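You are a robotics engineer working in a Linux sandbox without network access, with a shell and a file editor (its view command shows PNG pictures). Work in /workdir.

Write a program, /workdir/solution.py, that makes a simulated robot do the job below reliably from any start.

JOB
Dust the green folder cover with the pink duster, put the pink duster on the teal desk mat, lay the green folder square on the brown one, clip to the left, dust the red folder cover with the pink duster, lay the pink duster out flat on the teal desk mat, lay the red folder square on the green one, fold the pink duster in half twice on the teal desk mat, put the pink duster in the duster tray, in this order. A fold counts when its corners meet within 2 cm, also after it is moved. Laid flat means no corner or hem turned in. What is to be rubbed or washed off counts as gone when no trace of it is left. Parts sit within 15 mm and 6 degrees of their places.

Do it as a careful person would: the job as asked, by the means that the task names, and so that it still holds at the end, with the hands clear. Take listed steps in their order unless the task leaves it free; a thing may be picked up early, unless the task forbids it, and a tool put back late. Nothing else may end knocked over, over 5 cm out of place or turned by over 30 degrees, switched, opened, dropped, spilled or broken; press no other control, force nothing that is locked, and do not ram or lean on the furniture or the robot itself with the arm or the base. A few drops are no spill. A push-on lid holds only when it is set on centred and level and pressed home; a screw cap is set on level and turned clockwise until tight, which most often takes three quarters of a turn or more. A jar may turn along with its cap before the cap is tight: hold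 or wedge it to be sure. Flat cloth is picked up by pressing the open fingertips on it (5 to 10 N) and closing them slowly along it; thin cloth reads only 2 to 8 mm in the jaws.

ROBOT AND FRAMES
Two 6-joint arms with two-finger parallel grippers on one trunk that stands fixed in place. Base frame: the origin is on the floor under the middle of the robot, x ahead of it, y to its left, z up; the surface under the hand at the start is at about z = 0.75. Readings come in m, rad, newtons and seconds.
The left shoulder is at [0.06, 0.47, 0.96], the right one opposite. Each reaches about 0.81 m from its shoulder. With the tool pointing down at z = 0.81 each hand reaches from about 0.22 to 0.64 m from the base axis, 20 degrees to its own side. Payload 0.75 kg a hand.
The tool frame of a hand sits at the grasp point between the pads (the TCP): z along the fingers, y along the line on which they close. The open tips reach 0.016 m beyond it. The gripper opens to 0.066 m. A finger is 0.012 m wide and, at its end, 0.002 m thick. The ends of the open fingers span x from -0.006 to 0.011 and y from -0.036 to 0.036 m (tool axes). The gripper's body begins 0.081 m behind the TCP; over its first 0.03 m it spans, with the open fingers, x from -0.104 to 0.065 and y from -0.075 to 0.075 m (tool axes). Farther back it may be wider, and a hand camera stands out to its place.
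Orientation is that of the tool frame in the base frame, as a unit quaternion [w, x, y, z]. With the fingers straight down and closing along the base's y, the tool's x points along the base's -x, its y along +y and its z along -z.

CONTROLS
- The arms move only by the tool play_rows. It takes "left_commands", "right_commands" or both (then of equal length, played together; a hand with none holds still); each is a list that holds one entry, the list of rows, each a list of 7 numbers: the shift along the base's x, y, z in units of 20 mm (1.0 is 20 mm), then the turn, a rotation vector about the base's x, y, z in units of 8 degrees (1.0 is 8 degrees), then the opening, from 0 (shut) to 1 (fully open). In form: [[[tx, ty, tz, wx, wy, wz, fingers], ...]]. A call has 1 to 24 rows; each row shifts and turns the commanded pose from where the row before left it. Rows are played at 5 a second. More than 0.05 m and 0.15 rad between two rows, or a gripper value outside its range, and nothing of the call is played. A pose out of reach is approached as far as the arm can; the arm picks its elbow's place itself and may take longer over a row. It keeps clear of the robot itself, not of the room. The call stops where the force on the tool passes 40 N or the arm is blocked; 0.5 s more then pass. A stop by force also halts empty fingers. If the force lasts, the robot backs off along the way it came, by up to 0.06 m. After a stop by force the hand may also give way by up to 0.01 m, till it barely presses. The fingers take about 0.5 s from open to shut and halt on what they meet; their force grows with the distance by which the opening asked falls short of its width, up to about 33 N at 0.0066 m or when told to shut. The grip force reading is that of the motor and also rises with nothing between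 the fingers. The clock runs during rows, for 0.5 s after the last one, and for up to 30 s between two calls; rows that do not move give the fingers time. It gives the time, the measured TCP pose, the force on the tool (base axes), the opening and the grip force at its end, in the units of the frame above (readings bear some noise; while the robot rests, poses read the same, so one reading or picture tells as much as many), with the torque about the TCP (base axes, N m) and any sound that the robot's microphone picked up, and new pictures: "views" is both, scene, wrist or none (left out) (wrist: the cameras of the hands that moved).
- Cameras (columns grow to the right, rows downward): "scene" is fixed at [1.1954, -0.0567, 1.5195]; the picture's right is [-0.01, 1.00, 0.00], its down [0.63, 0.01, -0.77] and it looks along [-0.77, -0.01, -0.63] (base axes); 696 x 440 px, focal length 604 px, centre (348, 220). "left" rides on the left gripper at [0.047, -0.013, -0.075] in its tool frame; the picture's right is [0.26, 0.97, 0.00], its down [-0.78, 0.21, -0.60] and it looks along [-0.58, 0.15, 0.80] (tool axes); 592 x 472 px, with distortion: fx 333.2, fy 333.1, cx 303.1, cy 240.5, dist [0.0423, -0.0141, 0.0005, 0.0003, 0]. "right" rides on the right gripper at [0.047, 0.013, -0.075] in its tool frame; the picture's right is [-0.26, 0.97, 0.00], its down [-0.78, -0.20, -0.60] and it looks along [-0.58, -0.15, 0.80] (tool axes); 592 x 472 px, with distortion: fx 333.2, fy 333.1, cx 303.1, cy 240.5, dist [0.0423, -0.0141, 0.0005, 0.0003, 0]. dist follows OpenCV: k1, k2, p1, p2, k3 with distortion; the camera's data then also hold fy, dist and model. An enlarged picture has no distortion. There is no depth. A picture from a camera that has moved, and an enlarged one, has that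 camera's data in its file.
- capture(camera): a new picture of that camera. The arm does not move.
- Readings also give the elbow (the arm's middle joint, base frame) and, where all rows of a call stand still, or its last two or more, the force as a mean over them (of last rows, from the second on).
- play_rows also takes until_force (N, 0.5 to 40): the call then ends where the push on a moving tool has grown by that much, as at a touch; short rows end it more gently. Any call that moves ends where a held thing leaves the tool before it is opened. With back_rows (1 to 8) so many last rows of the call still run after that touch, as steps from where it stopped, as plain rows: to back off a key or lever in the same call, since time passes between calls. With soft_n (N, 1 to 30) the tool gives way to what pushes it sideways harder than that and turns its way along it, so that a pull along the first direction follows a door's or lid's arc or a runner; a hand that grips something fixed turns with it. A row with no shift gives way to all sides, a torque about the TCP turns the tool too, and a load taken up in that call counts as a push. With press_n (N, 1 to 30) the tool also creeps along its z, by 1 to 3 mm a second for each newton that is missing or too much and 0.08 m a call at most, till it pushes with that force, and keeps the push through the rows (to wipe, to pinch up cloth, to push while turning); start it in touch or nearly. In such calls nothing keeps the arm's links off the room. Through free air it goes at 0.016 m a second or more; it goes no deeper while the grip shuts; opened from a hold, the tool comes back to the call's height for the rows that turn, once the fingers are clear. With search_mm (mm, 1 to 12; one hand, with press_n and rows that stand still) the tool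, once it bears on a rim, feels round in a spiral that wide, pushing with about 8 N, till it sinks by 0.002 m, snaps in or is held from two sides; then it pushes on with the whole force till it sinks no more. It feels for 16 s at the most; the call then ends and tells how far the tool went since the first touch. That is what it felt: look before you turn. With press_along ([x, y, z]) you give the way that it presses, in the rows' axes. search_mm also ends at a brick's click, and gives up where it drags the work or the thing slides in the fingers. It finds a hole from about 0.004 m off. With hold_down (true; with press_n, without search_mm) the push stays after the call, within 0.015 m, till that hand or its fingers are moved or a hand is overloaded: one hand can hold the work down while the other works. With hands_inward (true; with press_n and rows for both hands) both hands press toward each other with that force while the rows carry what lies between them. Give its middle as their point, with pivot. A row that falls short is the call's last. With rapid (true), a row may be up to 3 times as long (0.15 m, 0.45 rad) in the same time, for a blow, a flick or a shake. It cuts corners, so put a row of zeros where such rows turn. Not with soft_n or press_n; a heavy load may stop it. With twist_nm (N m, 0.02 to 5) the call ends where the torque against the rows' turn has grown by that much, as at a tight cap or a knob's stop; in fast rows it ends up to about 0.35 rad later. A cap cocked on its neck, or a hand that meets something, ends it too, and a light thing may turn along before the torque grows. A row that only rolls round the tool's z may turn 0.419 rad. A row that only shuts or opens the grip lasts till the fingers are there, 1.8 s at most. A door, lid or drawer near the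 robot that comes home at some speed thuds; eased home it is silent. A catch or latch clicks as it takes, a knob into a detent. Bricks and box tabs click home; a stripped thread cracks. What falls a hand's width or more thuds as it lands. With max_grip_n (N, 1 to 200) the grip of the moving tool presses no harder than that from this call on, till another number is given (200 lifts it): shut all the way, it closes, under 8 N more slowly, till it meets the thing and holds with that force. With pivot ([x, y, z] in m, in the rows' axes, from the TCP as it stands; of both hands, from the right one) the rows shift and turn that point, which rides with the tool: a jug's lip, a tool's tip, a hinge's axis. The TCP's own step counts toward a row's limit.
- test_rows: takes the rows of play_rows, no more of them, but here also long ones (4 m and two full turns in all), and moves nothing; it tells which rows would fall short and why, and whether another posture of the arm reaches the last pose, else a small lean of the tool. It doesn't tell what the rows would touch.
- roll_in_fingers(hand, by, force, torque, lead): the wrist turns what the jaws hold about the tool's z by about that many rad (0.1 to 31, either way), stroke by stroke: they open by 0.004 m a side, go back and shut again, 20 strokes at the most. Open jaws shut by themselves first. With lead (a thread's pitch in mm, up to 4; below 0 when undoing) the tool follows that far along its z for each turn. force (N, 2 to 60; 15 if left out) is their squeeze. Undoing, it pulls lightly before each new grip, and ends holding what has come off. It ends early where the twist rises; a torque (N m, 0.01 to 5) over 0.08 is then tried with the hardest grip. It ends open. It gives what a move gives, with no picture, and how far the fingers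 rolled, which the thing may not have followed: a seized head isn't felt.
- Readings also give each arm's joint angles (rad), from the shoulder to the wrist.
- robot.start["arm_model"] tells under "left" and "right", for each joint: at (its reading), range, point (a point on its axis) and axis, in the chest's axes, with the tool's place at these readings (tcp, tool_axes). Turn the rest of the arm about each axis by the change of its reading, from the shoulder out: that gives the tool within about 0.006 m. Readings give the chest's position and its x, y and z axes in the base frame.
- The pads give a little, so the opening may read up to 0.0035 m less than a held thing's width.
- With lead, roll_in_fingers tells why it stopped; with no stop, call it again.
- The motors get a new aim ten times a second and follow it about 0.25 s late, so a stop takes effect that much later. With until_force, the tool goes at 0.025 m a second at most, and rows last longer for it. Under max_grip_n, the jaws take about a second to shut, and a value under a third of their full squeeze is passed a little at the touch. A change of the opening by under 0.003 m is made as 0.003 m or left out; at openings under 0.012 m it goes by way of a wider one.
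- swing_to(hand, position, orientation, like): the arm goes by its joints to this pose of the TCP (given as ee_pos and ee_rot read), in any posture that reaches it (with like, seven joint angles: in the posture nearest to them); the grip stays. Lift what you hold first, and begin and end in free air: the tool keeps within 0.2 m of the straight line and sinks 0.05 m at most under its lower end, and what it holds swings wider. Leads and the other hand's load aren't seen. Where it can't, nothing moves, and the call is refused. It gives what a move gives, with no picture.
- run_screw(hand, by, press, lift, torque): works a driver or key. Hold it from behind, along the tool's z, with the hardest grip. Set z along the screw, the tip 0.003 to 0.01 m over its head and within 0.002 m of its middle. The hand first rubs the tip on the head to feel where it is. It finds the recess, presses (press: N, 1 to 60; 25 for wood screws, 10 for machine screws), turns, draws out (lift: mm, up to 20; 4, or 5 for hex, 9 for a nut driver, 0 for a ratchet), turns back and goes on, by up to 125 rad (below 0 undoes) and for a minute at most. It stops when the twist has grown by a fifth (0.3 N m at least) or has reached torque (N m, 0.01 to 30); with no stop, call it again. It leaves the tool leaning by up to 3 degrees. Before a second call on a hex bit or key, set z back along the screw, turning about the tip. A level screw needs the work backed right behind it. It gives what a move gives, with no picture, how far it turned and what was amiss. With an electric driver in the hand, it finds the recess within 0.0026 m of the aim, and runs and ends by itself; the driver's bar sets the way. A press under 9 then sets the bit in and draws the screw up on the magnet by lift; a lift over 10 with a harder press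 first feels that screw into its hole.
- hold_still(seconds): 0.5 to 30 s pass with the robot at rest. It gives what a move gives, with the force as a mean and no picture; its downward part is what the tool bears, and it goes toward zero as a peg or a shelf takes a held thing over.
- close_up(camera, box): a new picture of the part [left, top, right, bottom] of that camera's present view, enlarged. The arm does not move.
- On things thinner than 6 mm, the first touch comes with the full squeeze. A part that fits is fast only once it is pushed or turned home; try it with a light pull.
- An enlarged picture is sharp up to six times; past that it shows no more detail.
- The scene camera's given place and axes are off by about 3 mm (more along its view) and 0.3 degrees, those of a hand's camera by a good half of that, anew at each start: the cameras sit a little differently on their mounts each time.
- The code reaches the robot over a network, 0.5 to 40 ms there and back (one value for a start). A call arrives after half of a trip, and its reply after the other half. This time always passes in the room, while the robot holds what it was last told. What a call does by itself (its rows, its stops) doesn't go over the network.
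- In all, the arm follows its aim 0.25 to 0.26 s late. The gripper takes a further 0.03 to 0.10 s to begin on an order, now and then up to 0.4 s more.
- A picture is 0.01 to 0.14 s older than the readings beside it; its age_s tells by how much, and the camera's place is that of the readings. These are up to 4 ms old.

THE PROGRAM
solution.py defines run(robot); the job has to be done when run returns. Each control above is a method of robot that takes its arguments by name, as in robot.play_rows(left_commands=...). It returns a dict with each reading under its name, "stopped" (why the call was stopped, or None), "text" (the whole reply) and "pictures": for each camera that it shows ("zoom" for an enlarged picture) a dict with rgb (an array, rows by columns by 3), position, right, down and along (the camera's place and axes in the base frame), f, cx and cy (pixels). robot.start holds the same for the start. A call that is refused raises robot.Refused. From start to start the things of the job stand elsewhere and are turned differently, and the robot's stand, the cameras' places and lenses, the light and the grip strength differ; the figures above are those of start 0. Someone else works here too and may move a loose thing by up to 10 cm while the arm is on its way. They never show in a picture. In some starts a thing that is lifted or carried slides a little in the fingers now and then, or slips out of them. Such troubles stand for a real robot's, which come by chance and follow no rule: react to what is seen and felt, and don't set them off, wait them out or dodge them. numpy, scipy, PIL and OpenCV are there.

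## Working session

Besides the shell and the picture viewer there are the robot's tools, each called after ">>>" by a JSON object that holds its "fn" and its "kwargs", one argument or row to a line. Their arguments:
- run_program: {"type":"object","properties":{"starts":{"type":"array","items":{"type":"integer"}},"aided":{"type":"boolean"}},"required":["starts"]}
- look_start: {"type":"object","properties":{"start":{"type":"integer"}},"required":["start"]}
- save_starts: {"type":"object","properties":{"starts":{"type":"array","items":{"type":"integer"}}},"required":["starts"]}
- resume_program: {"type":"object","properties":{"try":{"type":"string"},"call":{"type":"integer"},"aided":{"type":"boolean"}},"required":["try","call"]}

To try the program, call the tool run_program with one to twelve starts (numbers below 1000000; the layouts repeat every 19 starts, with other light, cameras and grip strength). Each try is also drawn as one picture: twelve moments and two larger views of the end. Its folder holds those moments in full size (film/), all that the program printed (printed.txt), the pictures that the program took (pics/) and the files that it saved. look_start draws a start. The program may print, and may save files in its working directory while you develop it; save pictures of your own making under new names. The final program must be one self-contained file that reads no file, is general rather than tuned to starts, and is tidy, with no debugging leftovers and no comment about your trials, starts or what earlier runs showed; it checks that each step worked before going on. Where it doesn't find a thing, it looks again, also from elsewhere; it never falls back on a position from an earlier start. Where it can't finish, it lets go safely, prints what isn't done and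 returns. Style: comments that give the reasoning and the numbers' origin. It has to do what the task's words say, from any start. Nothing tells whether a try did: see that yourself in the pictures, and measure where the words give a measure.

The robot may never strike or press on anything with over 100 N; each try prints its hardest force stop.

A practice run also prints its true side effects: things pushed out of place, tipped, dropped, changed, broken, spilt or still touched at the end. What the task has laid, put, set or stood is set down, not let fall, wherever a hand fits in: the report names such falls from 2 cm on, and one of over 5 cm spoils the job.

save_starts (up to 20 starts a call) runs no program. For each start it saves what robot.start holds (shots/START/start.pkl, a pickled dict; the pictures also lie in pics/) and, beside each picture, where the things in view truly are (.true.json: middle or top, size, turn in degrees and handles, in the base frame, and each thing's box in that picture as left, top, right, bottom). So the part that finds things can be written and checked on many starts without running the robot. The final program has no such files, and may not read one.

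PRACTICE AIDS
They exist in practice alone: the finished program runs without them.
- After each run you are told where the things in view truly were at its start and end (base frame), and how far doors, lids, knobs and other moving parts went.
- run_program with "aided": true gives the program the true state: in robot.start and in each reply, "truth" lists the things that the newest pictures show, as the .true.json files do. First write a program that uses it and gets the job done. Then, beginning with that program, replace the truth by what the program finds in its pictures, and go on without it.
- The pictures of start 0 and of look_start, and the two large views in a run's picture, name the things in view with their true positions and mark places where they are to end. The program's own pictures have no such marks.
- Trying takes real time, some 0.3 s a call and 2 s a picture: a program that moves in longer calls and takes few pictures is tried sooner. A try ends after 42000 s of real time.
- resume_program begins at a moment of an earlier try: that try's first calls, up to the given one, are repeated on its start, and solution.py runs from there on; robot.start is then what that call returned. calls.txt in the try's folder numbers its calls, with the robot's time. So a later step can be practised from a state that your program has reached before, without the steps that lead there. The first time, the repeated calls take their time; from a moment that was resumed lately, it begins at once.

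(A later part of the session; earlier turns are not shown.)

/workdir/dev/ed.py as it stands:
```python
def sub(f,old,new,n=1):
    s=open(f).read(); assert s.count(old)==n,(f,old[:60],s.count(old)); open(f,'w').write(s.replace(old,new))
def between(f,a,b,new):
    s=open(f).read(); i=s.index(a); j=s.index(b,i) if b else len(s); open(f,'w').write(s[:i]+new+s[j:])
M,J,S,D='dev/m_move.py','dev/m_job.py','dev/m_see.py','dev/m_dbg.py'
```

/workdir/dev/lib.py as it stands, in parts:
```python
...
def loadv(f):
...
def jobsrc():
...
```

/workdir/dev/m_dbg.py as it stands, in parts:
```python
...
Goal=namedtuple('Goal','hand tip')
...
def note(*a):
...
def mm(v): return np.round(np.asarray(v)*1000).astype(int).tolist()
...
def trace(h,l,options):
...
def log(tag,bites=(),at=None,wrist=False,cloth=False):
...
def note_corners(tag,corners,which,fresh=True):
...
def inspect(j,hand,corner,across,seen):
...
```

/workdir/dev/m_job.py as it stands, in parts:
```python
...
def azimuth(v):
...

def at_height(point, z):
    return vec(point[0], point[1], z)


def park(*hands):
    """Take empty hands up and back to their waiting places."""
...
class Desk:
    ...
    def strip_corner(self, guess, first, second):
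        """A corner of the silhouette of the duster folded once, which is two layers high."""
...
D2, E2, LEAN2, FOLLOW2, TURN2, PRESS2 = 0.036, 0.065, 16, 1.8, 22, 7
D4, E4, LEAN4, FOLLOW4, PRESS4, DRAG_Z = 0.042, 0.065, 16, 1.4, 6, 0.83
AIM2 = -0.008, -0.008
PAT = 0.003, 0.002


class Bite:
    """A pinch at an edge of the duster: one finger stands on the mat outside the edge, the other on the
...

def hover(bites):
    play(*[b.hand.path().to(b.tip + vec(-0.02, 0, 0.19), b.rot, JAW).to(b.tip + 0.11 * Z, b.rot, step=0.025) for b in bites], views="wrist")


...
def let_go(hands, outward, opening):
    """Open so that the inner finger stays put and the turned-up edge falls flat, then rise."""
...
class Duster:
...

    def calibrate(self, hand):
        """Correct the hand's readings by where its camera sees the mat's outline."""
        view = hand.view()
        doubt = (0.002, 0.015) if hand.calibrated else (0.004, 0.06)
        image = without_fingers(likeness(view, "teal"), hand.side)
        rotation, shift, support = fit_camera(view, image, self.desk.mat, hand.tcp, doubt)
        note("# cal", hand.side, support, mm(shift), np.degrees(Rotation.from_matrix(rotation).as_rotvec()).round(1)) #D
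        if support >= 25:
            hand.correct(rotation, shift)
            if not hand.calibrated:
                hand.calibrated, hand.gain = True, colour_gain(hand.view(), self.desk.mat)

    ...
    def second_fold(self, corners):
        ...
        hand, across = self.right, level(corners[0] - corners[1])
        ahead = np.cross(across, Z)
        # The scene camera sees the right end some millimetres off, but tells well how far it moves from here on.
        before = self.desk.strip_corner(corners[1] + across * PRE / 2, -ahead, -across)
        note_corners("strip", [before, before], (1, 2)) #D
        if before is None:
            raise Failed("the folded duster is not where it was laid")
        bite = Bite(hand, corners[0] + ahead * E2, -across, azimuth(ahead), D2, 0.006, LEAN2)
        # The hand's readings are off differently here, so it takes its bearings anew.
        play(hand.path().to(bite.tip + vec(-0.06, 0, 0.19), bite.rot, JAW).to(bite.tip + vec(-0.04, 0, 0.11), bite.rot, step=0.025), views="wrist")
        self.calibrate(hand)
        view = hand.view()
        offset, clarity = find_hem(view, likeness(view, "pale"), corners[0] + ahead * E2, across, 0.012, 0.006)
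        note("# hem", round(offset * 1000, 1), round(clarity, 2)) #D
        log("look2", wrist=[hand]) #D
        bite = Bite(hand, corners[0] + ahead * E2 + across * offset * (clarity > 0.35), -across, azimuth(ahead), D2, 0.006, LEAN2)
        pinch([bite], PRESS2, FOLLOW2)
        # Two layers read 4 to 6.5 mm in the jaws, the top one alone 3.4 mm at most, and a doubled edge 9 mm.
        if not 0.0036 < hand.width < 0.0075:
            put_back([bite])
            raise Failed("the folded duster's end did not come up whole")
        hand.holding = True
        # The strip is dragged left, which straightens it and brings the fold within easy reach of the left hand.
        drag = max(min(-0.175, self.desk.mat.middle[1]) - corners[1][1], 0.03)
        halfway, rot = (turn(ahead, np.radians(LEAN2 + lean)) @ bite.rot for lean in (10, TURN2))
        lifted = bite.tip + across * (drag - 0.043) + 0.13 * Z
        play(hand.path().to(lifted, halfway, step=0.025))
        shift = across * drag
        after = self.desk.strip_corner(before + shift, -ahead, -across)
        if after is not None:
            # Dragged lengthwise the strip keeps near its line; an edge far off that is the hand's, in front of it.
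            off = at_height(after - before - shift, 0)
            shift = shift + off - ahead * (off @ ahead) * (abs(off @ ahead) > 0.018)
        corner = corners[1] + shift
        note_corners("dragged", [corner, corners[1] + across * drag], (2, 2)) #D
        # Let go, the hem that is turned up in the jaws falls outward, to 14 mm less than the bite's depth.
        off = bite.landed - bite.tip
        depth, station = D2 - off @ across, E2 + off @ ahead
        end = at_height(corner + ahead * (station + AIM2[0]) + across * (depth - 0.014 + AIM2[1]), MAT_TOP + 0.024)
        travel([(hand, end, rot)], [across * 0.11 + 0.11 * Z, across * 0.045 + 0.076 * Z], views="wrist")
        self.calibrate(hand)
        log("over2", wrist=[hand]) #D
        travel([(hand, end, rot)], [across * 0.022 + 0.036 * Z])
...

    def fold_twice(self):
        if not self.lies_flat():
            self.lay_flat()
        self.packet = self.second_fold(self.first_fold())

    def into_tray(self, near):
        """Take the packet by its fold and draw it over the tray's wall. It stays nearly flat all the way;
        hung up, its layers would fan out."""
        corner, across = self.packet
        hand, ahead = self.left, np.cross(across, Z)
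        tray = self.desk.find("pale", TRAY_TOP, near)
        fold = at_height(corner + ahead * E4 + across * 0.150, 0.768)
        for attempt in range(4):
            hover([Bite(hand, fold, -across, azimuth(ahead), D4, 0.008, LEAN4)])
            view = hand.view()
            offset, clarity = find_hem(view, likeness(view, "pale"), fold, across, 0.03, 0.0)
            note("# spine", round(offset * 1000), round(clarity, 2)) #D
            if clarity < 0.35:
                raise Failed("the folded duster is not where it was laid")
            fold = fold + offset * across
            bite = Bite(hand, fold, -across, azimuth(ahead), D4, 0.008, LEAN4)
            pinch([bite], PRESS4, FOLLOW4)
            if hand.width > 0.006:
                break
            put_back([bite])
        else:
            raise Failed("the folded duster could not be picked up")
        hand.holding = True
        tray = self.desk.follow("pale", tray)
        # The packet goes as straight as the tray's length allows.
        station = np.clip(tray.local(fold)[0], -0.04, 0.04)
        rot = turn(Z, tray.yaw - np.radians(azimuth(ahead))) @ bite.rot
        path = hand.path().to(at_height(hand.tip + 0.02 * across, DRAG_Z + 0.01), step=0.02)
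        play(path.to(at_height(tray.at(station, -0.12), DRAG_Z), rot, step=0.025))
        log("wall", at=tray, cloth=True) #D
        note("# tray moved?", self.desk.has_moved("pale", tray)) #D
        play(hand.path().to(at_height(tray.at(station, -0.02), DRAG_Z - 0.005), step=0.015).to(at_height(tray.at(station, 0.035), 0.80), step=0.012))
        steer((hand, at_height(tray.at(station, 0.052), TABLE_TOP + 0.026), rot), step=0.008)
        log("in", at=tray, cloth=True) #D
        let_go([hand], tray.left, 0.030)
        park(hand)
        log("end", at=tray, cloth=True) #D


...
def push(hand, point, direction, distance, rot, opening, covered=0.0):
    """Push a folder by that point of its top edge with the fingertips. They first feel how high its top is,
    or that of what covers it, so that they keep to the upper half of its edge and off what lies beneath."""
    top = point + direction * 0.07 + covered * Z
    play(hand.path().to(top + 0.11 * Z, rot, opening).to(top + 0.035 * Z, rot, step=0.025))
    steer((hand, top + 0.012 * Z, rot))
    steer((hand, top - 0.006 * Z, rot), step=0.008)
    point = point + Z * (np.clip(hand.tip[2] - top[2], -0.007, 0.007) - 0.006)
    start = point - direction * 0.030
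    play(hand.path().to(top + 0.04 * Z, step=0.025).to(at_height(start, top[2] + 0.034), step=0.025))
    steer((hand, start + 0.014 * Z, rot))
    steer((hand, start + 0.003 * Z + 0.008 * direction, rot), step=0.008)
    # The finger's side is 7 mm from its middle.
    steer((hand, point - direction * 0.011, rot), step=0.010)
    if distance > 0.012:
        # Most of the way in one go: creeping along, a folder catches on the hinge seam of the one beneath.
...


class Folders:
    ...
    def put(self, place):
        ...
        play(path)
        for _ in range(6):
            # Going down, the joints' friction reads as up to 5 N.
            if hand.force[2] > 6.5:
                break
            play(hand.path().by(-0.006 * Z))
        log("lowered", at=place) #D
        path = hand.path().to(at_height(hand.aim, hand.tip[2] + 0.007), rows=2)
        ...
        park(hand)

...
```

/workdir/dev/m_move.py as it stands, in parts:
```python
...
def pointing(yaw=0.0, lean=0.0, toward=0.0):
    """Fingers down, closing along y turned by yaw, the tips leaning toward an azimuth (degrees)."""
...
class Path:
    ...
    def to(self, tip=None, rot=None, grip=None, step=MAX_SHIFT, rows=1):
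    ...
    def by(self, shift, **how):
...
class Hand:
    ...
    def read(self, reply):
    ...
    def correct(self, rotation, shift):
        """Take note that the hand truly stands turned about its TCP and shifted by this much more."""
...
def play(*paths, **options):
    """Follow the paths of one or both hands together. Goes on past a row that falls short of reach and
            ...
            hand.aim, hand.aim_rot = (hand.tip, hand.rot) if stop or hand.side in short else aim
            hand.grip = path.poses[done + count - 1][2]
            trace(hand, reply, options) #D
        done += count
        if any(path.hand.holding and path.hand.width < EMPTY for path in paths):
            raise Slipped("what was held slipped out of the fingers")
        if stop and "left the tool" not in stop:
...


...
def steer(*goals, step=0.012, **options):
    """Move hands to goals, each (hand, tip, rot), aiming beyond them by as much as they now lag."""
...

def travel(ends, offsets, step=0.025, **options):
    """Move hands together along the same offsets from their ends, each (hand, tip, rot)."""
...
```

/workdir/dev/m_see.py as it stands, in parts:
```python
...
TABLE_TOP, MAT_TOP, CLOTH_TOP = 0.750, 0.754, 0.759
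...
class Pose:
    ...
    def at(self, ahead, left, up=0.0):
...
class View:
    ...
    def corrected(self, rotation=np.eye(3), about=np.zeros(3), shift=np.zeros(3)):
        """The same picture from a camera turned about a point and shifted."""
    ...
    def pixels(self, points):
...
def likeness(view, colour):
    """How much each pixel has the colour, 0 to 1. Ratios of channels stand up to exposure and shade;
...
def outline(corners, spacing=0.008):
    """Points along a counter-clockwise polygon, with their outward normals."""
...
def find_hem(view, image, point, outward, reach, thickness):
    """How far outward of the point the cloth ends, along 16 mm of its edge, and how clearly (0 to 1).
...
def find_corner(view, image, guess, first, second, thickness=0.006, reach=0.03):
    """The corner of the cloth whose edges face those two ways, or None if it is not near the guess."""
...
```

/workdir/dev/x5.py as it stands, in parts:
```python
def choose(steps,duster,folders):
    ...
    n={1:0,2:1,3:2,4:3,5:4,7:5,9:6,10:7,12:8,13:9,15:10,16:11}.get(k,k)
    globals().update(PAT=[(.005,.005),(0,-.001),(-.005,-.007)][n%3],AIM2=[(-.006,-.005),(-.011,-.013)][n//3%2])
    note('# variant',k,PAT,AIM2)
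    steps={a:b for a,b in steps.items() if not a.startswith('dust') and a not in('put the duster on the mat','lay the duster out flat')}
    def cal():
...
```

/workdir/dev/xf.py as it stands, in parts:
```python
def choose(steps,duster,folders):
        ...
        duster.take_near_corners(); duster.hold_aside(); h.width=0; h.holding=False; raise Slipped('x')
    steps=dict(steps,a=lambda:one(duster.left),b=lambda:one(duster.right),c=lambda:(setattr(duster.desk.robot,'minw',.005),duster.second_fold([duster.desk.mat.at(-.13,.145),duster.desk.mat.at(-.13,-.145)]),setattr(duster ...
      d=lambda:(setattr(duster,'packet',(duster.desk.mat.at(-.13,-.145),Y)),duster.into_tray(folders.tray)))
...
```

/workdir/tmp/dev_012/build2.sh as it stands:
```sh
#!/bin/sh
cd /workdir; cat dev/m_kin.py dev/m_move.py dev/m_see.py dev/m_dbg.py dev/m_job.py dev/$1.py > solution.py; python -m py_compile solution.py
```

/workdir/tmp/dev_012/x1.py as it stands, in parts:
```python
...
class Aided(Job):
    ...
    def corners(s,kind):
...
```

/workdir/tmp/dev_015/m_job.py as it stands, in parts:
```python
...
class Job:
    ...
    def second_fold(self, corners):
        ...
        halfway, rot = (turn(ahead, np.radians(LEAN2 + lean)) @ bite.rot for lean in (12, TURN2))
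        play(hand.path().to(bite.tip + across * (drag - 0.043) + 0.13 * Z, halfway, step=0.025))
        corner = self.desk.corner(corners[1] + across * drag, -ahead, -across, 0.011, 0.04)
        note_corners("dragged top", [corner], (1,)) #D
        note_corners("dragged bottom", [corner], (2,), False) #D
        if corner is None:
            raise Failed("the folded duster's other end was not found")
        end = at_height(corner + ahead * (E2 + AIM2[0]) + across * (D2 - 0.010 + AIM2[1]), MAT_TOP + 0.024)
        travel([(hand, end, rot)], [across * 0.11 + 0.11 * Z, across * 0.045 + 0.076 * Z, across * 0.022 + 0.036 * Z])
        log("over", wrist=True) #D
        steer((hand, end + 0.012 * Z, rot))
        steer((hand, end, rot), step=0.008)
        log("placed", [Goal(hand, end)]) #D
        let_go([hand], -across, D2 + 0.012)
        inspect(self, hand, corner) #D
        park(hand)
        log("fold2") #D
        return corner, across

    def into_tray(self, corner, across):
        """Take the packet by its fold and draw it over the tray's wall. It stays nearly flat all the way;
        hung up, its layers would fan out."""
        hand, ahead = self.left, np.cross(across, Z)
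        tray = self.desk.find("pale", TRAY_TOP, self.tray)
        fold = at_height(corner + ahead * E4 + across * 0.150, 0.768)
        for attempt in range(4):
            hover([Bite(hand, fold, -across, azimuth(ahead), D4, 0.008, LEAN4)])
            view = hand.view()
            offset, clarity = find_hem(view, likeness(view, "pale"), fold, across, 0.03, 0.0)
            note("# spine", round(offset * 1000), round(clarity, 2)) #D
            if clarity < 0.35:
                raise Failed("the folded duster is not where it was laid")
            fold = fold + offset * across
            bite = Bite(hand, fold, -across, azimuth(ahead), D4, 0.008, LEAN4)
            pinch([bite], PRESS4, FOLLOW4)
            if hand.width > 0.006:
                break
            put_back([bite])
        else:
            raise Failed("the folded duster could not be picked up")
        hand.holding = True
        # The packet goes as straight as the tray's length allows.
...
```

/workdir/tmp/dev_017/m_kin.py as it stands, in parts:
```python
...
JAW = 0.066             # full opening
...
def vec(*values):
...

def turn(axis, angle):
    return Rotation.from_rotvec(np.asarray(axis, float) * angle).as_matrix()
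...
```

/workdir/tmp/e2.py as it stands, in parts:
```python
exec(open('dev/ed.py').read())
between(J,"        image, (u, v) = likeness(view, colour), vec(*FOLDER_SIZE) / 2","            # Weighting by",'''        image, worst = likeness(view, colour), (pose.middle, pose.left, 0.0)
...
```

```bash
cd /workdir; mkdir -p tmp/dev_018 && cp dev/m_*.py tmp/dev_018/; cat > tmp/r2.py <<'E'
exec(open('/workdir/dev/lib.py').read()); jobsrc(); import re
for d in sorted(glob.glob(f'runs/{sys.argv[1]}_*')):
    v,D=loadv(sorted(glob.glob(d+'/v*_over2_right.png'))[0]); T=D['truth']; o=np.array(T['pink duster']['own_corners'])
    bias=(D['mat']['middle']-T['teal desk mat']['centre'])*[1,1,0]
    t=open(d+'/trace.txt').read(); a=re.findall(r'across \[\s*(\S+)\s+(\S+)\s*\] corner \[(.*)\]',t); across=vec(*map(float,a[0][:2]),0); ahead=np.cross(across,Z)
    g=at_height(o[2]+bias,MAT_TOP+.012); out=[]
    for e in [(0,0,0),(.006,.008,0),(-.006,-.008,0)]:
        c=find_corner(v,likeness(v,'pale'),g+e,-ahead,-across,.011,.02)
        out.append(None if c is None else np.round([(c-g)@ahead*1000,(c-g)@across*1000]))
    print(d[-4:],*out,'c1',np.round([(o[1]-o[2])@ahead*1000,(o[1]-o[2])@across*1000]),v.pixels(g).round())
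E
python tmp/r2.py 018
```

```text
2016 None None None c1 [-2. -5.] [ 3. 40.]
2021 None None None c1 [ -2. -12.] [32. 20.]
2026 None None None c1 [-4. -5.] [-28.  26.]
2030 None None None c1 [-5. -3.] [19. 28.]
3003 None None None c1 [-2. -8.] [-20.   6.]
3005 None None None c1 [1. 1.] [-4. 46.]
3006 [ 3. -7.] [ 3. -7.] [ 4. -8.] c1 [-3. -2.] [55. 61.]
3007 None None None c1 [-0. -1.] [32. 60.]
3011 None None [ 2. -6.] c1 [-0. -6.] [19. 21.]
3012 [ 2. -6.] [ 2. -6.] [ 2. -6.] c1 [-2. -9.] [17. 47.]
3015 None None None c1 [1. 4.] [-86.   1.]
3017 [-6. -5.] [-5. -5.] [-6. -4.] c1 [-3. -3.] [40. 55.]
```

```bash
cd /workdir; cat > tmp/r3.py <<'E'
exec(open('/workdir/dev/lib.py').read()); jobsrc(); import re
for d in sorted(glob.glob(f'runs/018_*')):
    v,D=loadv(sorted(glob.glob(d+'/v*_over2_right.png'))[0]); T=D['truth']; o=np.array(T['pink duster']['own_corners'])
    bias=(D['mat']['middle']-T['teal desk mat']['centre'])*[1,1,0]
    t=open(d+'/trace.txt').read(); a=re.findall(r'across \[\s*(\S+)\s+(\S+)\s*\] corner \[(.*)\]',t); across=vec(*map(float,a[0][:2]),0); ahead=np.cross(across,Z)
    g=at_height(o[2]+bias,MAT_TOP+.012); tip,rot,w=D['hands']['right']; out=[]
    for u,c,z in [(-.012,.022,.076),(-.02,.015,.06),(-.02,.01,.045),(-.02,.025,.09)]:
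        want=g+ahead*(.066+u)+across*(.017+c)+Z*(.012+z-.006); out.append(v.corrected(shift=want-tip).pixels(g).round().astype(int))
    print(d[-4:],*out,np.round([rot[:,2]@ahead,rot[:,2]@across],2),np.round(np.degrees(np.arctan2(rot[:,1]@ahead,rot[:,1]@across))))
E
python tmp/r3.py
```

```text
2016 [61 -1] [97 25] [113  27] [73 23] [0.2 0.4] 0.0
2021 [ 56 -12] [95 17] [111  22] [68 11] [0.2 0.3] -0.0
2026 [48 -9] [88 21] [106  25] [60 14] [0.2 0.4] 0.0
2030 [ 57 -11] [95 17] [111  21] [70 12] [0.2 0.3] 0.0
3003 [58 -6] [96 23] [112  26] [71 17] [0.2 0.3] 0.0
3005 [107  35] [132  53] [143  49] [116  59] [-0.   0.3] 1.0
3006 [107  33] [133  51] [143  47] [117  57] [-0.   0.3] 1.0
3007 [101  27] [128  47] [139  45] [110  51] [0.  0.3] 1.0
3011 [96 33] [124  51] [136  47] [106  57] [-0.   0.4] 1.0
3012 [99 33] [126  51] [138  48] [108  57] [-0.   0.4] 0.0
3015 [ 17 -41] [65 -3] [87  7] [ 32 -20] [0.4 0.3] 0.0
3017 [93 30] [122  50] [135  47] [103  54] [0.  0.4] 1.0
```

```bash
cd /workdir; cat > tmp/e1.py <<'E'
exec(open('dev/ed.py').read())
K='dev/m_kin.py'
sub(J,'''def at_height(point, z):
    return vec(point[0], point[1], z)


''','')
sub(K,'''def turn(axis, angle):''','''def at_height(point, z):
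    return vec(point[0], point[1], z)


def turn(axis, angle):''')
sub(M,'''            hand.grip = path.poses[done + count - 1][2]
''','''            hand.grip = path.poses[done + count - 1][2]
            if stop and "press_n" in options:
                # The press has found its own height; going back to the planned one would add to it.
                path.poses = [(at_height(tip, hand.tip[2]), rot, grip) for tip, rot, grip in path.poses]
''')
sub(M,'''def travel(ends''','''def feel_down(hand, step, steps, force):
    """Go down step by step until the hand bears that force. The arm gives from 0.2 to 1 mm for each newton,
    and going down, the joints' friction reads as up to 5 N."""
    for _ in range(steps):
        if hand.force[2] > force:
            break
        play(hand.path().by(-step * Z))


def travel(ends''')
sub(J,'''        for _ in range(6):
            # Going down, the joints' friction reads as up to 5 N.
            if hand.force[2] > 6.5:
                break
            play(hand.path().by(-0.006 * Z))
''','''        feel_down(hand, 0.006, 6, 6.5)
''')
sub(J,'''    steer((hand, top + 0.012 * Z, rot))
    steer((hand, top - 0.006 * Z, rot), step=0.008)
''','''    steer((hand, top + 0.016 * Z, rot))
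    steer((hand, top + 0.006 * Z, rot), step=0.008)
    feel_down(hand, 0.004, 3, 8)
''')
sub(J,'''    def calibrate(self, hand):
        """Correct the hand's readings by where its camera sees the mat's outline."""
        view = hand.view()
        doubt = (0.002, 0.015) if hand.calibrated else (0.004, 0.06)
''','''    def calibrate(self, hand, new_posture=False):
        """Correct the hand's readings by where its camera sees the mat's outline."""
        view = hand.view()
        doubt = (0.004, 0.06) if new_posture or not hand.calibrated else (0.002, 0.015)
''')
between(J,'''        # The hand's readings are off differently here, so it takes its bearings anew.''','''        view = hand.view()
        offset, clarity = find_hem(view, likeness(view, "pale"), corners[0] + ahead * E2''','''        # The strip is dragged left, which straightens it and brings the fold within easy reach of the left hand.
        drag = max(min(-0.175, self.desk.mat.middle[1]) - corners[1][1], 0.03)
        halfway, rot = (turn(ahead, np.radians(LEAN2 + lean)) @ bite.rot for lean in (10, TURN2))
        # The hand's readings are off by up to 6 degrees more or less in the two postures. With cloth in the jaws
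        # its camera sees too little, so it takes its bearings for laying down beforehand.
        over = at_height(corners[1] + across * (drag + 0.027), 0.895)
        play(hand.path().to(over + 0.08 * across + 0.05 * Z, halfway, JAW).to(over, rot, step=0.025), views="wrist")
        self.calibrate(hand, True)
        log("rehearse", wrist=[hand]) #D
        tilt, shift = hand.tilt, hand.shift
        play(hand.path().to(bite.tip + vec(-0.06, 0, 0.16), bite.rot).to(bite.tip + vec(-0.04, 0, 0.11), bite.rot, step=0.025), views="wrist")
        self.calibrate(hand, True)
''')
between(J,'''        # The strip is dragged left, which straightens it and brings the fold within easy reach of the left hand.
        drag = max(min(-0.175, self.desk.mat.middle[1]) - corners[1][1], 0.03)
        halfway, rot = (turn(ahead, np.radians(LEAN2 + lean)) @ bite.rot for lean in (10, TURN2))
        lifted''','''    def fold_twice''','''        play(hand.path().to(bite.tip + across * (drag - 0.043) + 0.13 * Z, halfway, step=0.025))
        hand.correct(tilt @ hand.tilt.T, shift - hand.shift)
        moved = across * (drag - 0.006)
        after = self.desk.strip_corner(before + moved, -ahead, -across)
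        if after is not None:
            # Dragged lengthwise the strip keeps near its line; an edge far off that is the hand's, in front of it.
            off = at_height(after - before - moved, 0)
            moved = moved + off - ahead * (off @ ahead) * (abs(off @ ahead) > 0.018)
        corner = at_height(corners[1] + moved, MAT_TOP + 0.012)
        note_corners("dragged", [corner, corners[1] + across * drag], (2, 2)) #D
        # Let go, the hem that is turned up in the jaws falls outward, to 14 mm less than the bite's depth.
        off = bite.landed - bite.tip
        to_tip = ahead * (E2 + off @ ahead + AIM2[0]) + across * (D2 - off @ across - 0.014 + AIM2[1]) + 0.012 * Z
        # From a little nearer to the robot, the hand's camera sees the corner beside the cloth that hangs from it.
        back = ahead * min(0.02 + 0.06 * rot[:, 2] @ ahead, 0.035)
        travel([(hand, corner + to_tip, rot)], [across * 0.11 + 0.11 * Z, across * 0.02 + 0.07 * Z - back], views="wrist")
        view = hand.view()
        for outward, inset in ((-across, ahead * 0.025), (-ahead, across * 0.014)):
            offset, clarity = find_hem(view, likeness(view, "pale"), corner + inset, outward, 0.018, 0.011)
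            corner = corner + outward * offset * (clarity > 0.35)
            note("# hem2", round(offset * 1000, 1), round(clarity, 2)) #D
        log("over2", wrist=[hand]) #D
        note_corners("target", [corner, corner], (2, 1), False) #D
        end = corner + to_tip
        travel([(hand, end, rot)], [across * 0.022 + 0.036 * Z])
        steer((hand, end + 0.012 * Z, rot))
        steer((hand, end, rot), step=0.008)
        log("placed", [Goal(hand, end)]) #D
        let_go([hand], -across + 0.4 * Z, D2 + 0.012)
        self.even_up(corner, across)
        park(hand)
        log("fold2") #D
        return corner, across

    def look_at_packet(self, corner, across):
        """The outermost corner of the packet's hems as the right hand sees it, or None."""
        hand, ahead = self.right, np.cross(across, Z)
        play(hand.path().to(at_height(corner - 0.02 * ahead + 0.02 * across, 0.87), pointing(azimuth(ahead)), JAW), views="wrist")
        self.calibrate(hand, True)
        view = hand.view()
        seen = find_corner(view, likeness(view, "pale"), at_height(corner - 0.005 * across, MAT_TOP + 0.018), -ahead, -across, 0.0)
        inspect(self, hand, corner, across, seen) #D
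        return seen

    def nudge(self, corner, across, shift):
        """Draw the packet's top along by that much, with both open fingertips resting on it."""
        hand, ahead = self.right, np.cross(across, Z)
        rot = pointing(azimuth(ahead) + 90)
        start = at_height(corner + ahead * NUDGE[0] + across * NUDGE[1] - shift / 2, MAT_TOP + 0.024)
        play(hand.path().to(start + 0.05 * Z, rot, JAW, step=0.035))
        steer((hand, start + 0.012 * Z, rot))
        steer((hand, start - NUDGE[2] * Z, rot), step=0.008)
        end = hand.tip + shift
        for _ in range(2):
            steer((hand, at_height(end, hand.tip[2]), rot), step=0.004)
        log("nudging", [Goal(hand, end)]) #D
        play(hand.path().to(hand.tip + 0.03 * Z, step=0.01).by(0.05 * Z))

    def even_up(self, corner, across):
        self.look_at_packet(corner, across)

''')
sub(J,'''AIM2 = -0.008, -0.008
PAT = 0.003, 0.002
''','''AIM2 = 0.001, -0.002
NUDGE = 0.07, 0.03, 0.010
TURN4 = 16
''')
sub(J,'''across * 0.150, 0.768)''','''across * 0.146, 0.768)''')
sub(J,'''            hover([Bite(hand, fold, -across, azimuth(ahead), D4, 0.008, LEAN4)])
''','''            bite = Bite(hand, fold, -across, azimuth(ahead), D4, 0.008, LEAN4)
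            # A hand that leans forward for reach keeps the fold in view by staying back as much.
            hover([bite], ahead * (0.015 + 0.10 * bite.rot[:, 2] @ ahead))
            self.calibrate(hand, True)
''')
sub(J,'''def hover(bites):
    play(*[b.hand.path().to(b.tip + vec(-0.02, 0, 0.19), b.rot, JAW).to(b.tip + 0.11 * Z, b.rot, step=0.025) for b in bites], views="wrist")
''','''def hover(bites, back=0.0):
    paths = [b.hand.path().to(b.tip - back + vec(-0.02, 0, 0.19), b.rot, JAW).to(b.tip - back + 0.11 * Z, b.rot, step=0.025) for b in bites]
    play(*paths, views="wrist")
''')
sub(J,'''        play(hand.path().to(bite.tip + vec(-0.06, 0, 0.16), bite.rot).to(bite.tip + vec(-0.04, 0, 0.11), bite.rot, step=0.025), views="wrist")
''','''        hover([bite], 0.04 * X)
''')
sub(J,'''            note("# spine", round(offset * 1000), round(clarity, 2)) #D
''','''            note("# spine", round(offset * 1000), round(clarity, 2)) #D
            log("spine", wrist=[hand]) #D
''')
between(J,'''        play(hand.path().to(at_height(tray.at(station, -0.02), DRAG_Z - 0.005)''','''        log("in", at=tray''','''        # Drawn along the tray's floor with the hand low and leaning, the layers pull straight again.
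        rot = turn(tray.ahead, -np.radians(TURN4)) @ rot
        path = hand.path().to(at_height(tray.at(station, -0.05), DRAG_Z - 0.010), step=0.015)
        play(path.to(at_height(tray.at(station, -0.005), 0.795), rot, step=0.012))
        log("in1", at=tray, cloth=True) #D
        for left in (0.015, 0.055):
            steer((hand, at_height(tray.at(station, left), TABLE_TOP + 0.026), rot), step=0.010)
''')
sub(J,'''        let_go([hand], tray.left, 0.030)
''','''        let_go([hand], tray.left + 0.5 * Z, 0.030)
        log("let", at=tray, cloth=True, wrist=[hand]) #D
''')
E
python tmp/e1.py; python - <<'E'
s=open('/workdir/dev/x5.py').read()
s=s.replace('''    globals().update(PAT=[(.005,.005),(0,-.001),(-.005,-.007)][n%3],AIM2=[(-.006,-.005),(-.011,-.013)][n//3%2])
    note('# variant',k,PAT,AIM2)
''','''    globals().update(NUDGE=[(.07,.03,.010),(.09,.03,.014)][n%2])
    note('# variant',k,NUDGE)
    def even_up(corner,across):
        ahead=np.cross(across,Z)
        for i in range(3):
            duster.look_at_packet(corner,across); o=G['o']; d=(o[2]-.003*ahead+.001*across-o[3])*[1,1,0]
            if i==2 or np.linalg.norm(d)<.005: break
            note('# nudge',mm([d@ahead,d@across])); duster.nudge(corner,across,d)
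    duster.even_up=even_up
''')
open('/workdir/dev/x5.py','w').write(s)
E
sh dev/build2.sh xf && python dev/fake.py 0 13 2>&1 | tail -30; cat dev/fake.py | head -40
```

```text
  soft the duster does not lie flat
  soft the green folder is not on the stack
  soft the red folder was not found
  soft the duster does not lie flat
  soft the red folder was not found
  soft the duster does not lie flat
  soft x
  soft x
  soft the folded duster is not where it was laid
Done.
0 t 1826
    ('r', 'rub', '[]') ([0.22, -0.05, 0.89], [1.2, 0.2, 2.1, -0.2, 0.3, -0.1])
  soft dust is left on the green cover
  soft the duster does not lie flat
  soft the green folder is not on the stack
  soft the red folder was not found
  soft the duster does not lie flat
  soft the red folder was not found
  soft the duster does not lie flat
  soft x
  soft x
  soft the folded duster is not where it was laid
Done.
13 t 2029
    ('r', 'rub', '[]') ([0.53, 0.14, 0.89], [0.9, 1.1, 0.7, 0.6, 0.2, -1.2])
    ('r', 'hold_aside', '[]') ([0.53, 0.14, 0.91], [0.9, 1.1, 0.7, 0.6, 0.2, -1.2])
    ('r', 'pick', '[]') ([0.49, 0.14, 0.81], [0.9, 1.2, 0.9, 2.2, 0.3, -1.0])
    ('r', 'pick', '[1]') ([0.49, 0.15, 0.8], [0.9, 1.2, 0.8, 2.2, 0.2, -0.9])
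    ('l', 'lay_by_corner', 'far') ([0.57, -0.11, 1.14], [-0.9, 1.0, 0.4, 0.2, 0.3, 0.7])
    ('l', 'lay_by_corner', '[]') ([0.57, -0.11, 1.11], [-0.9, 0.9, 0.6, 0.9, 0.0, -0.1])
# dry run of solution.py against a kinematic stand-in, only to catch coding errors and reach problems
import sys,pickle,json,os,glob,numpy as np
from scipy.spatial.transform import Rotation as Ro
sys.path.insert(0,'/workdir'); os.makedirs('/tmp/fake',exist_ok=True); os.chdir('/tmp/fake')
for f in glob.glob('*'): os.remove(f)
class Fake:
    class Refused(Exception): pass
    def __init__(s,n):
        s.start=pickle.load(open(f'/workdir/shots/{n}/start.pkl','rb')); s.start['truth']=sum([json.load(open(f'/workdir/shots/{n}/pics/000_{c}.true.json'))['things'] for c in('scene','left','right')],[])
        s.start['truth']+=[dict(name='duster tray',centre=list(np.array([t for t in s.start['truth'] if t['name']=='green folder' and 'centre' in t][0]['centre'])+[0,.012,0]),yaw=-90,tilt=0)]
        s.r=dict(s.start); s.r.update(stopped=None,text='')
    def play_rows(s,left_commands=None,right_commands=None,**o):
        for h,c in(('left',left_commands),('right',right_commands)):
            if not c: continue
            assert 1<=len(c[0])<=24; json.dumps(c)
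            for row in c[0]:
                row=np.array(row); assert np.isfinite(row).all() and np.linalg.norm(row[:3])<=2.5 and np.linalg.norm(row[3:6])*np.radians(8)<=.15
                s.r[h+'_ee_pos']=list(s.r[h+'_ee_pos']+row[:3]*.02); q=np.array(s.r[h+'_ee_rot'])
                s.r[h+'_ee_rot']=list((Ro.from_rotvec(row[3:6]*np.radians(8))*Ro.from_quat(q[[1,2,3,0]])).as_quat()[[3,0,1,2]]); s.r[h+'_gripper_width']=max(row[6]*.066,getattr(s,"minw",.010))
                check(s,h)
        s.r['time_s']+=.5+.2*len((left_commands or right_commands)[0]); return dict(s.r)
    def swing_to(s,hand,position,orientation,like):
        assert len(like)==7; json.dumps([position,orientation,like]); s.r[hand+'_ee_pos']=position; s.r[hand+'_ee_rot']=orientation; return dict(s.r)
    def capture(s,**k): return dict(s.r)
    def hold_still(s,**k): return dict(s.r)
    def close_up(s,**k): return dict(s.r,pictures={'zoom':s.start['pictures'][k['camera']]})
import solution
def check(s,h):
    q=s.r[h+'_ee_rot']; Rm=Ro.from_quat([q[1],q[2],q[3],q[0]]).as_matrix(); p=np.array(s.r[h+'_ee_pos']); j=solution.inverse(h,p,Rm)
    d=np.linalg.norm(p-solution.HAND*Rm[:,2]-solution.SHOULDER[h]); bad=[i for i in range(6) if not solution.JOINT_LOW[i]+.03<j[i]<solution.JOINT_HIGH[i]-.03]
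    if d>.597 or bad or abs(j[4])<.3:
        f=sys._getframe(); names=[]
        while f: names.append(f.f_code.co_name); f=f.f_back
        k=(h[0],([n for n in names if (hasattr(solution.Duster,n) or hasattr(solution.Folders,n) or n in('push','park','inspect')) and n!='rub_along']+['?'])[0],'far' if d>.597 else str(bad)); s.bad.setdefault(k,(np.round(p,2).tolist(),np.round(j,1).tolist()))
for n in sys.argv[1:]:
    f=Fake(int(n)); f.bad={}; solution.run(f); print(n,'t',round(f.r['time_s'])); [print('   ',k,v) for k,v in f.bad.items()]
```

```bash
cd /workdir; sed -i 's/across \* 0.146, 0.768/across * 0.148, 0.768/' dev/m_job.py; python - <<'E'
s=open('/workdir/dev/xf.py').read()
s=s.replace("c=lambda:(setattr(duster.desk.robot,'minw',.005),","c=lambda:(globals().update(find_hem=lambda *a:(0.,1.)),setattr(duster.desk.robot,'minw',.005),")
s=s.replace("setattr(duster.desk.robot,'minw',.01)),e=sq","duster.nudge(duster.desk.mat.at(-.13,-.05),Y,.008*X),setattr(duster.desk.robot,'minw',.01)),e=sq")
open('/workdir/dev/xf.py','w').write(s)
E
sh dev/build2.sh xf && python dev/fake.py 0 13 2>&1 | grep -v 'lie flat\|soft x\|rub' | tail -30; sh dev/build2.sh x5
```

```text
  soft dust is left on the green cover
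  soft the green folder is not on the stack
  soft the red folder was not found
  soft the red folder was not found
Done.
0 t 1848
    ('l', 'into_tray', '[1]') ([0.47, -0.17, 0.85], [-1.1, 1.2, 0.7, 1.0, 0.4, -1.8])
    ('l', 'into_tray', 'far') ([0.48, -0.19, 0.84], [-1.1, 1.3, 0.5, 1.1, 0.2, -1.8])
    ('l', 'into_tray', '[]') ([0.49, -0.16, 0.83], [-1.0, 1.2, 0.8, 2.0, 0.2, -2.8])
  soft dust is left on the green cover
  soft the green folder is not on the stack
  soft the red folder was not found
  soft the red folder was not found
Done.
13 t 1898
    ('r', 'hold_aside', '[]') ([0.53, 0.14, 0.91], [0.9, 1.1, 0.7, 0.6, 0.2, -1.2])
    ('r', 'pick', '[1]') ([0.49, 0.14, 0.81], [0.9, 1.2, 0.9, 2.2, 0.3, -1.0])
    ('r', 'pick', '[]') ([0.49, 0.15, 0.83], [0.9, 1.2, 0.9, 2.3, 0.3, -1.0])
    ('l', 'lay_by_corner', 'far') ([0.57, -0.11, 1.14], [-0.9, 1.0, 0.4, 0.2, 0.3, 0.7])
    ('l', 'lay_by_corner', '[]') ([0.57, -0.11, 1.11], [-0.9, 0.9, 0.6, 0.9, 0.0, -0.1])
    ('l', 'into_tray', '[]') ([0.49, -0.1, 0.77], [-1.0, 1.1, 1.0, 0.8, 0.3, -1.7])
    ('l', 'into_tray', '[1]') ([0.51, -0.17, 0.85], [-1.0, 1.3, 0.6, 1.8, 0.1, -2.7])
    ('l', 'into_tray', 'far') ([0.52, -0.19, 0.84], [-1.0, 1.5, 0.2, 0.3, 0.2, -1.2])
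    ('l', 'into_tray', '[1, 3]') ([0.52, -0.16, 0.83], [-0.9, 1.3, 0.7, 3.1, 0.1, 2.3])
    ('l', 'into_tray', '[3]') ([0.52, -0.13, 0.83], [-0.9, 1.2, 0.9, 3.1, 0.2, 2.3])
    ('l', 'into_tray', '[5]') ([0.52, -0.08, 0.79], [-0.9, 1.1, 1.1, 2.1, 0.1, 3.1])
    ('l', 'park', '[]') ([0.52, -0.02, 0.92], [-0.8, 0.7, 1.4, 0.3, 0.0, -1.3])
```

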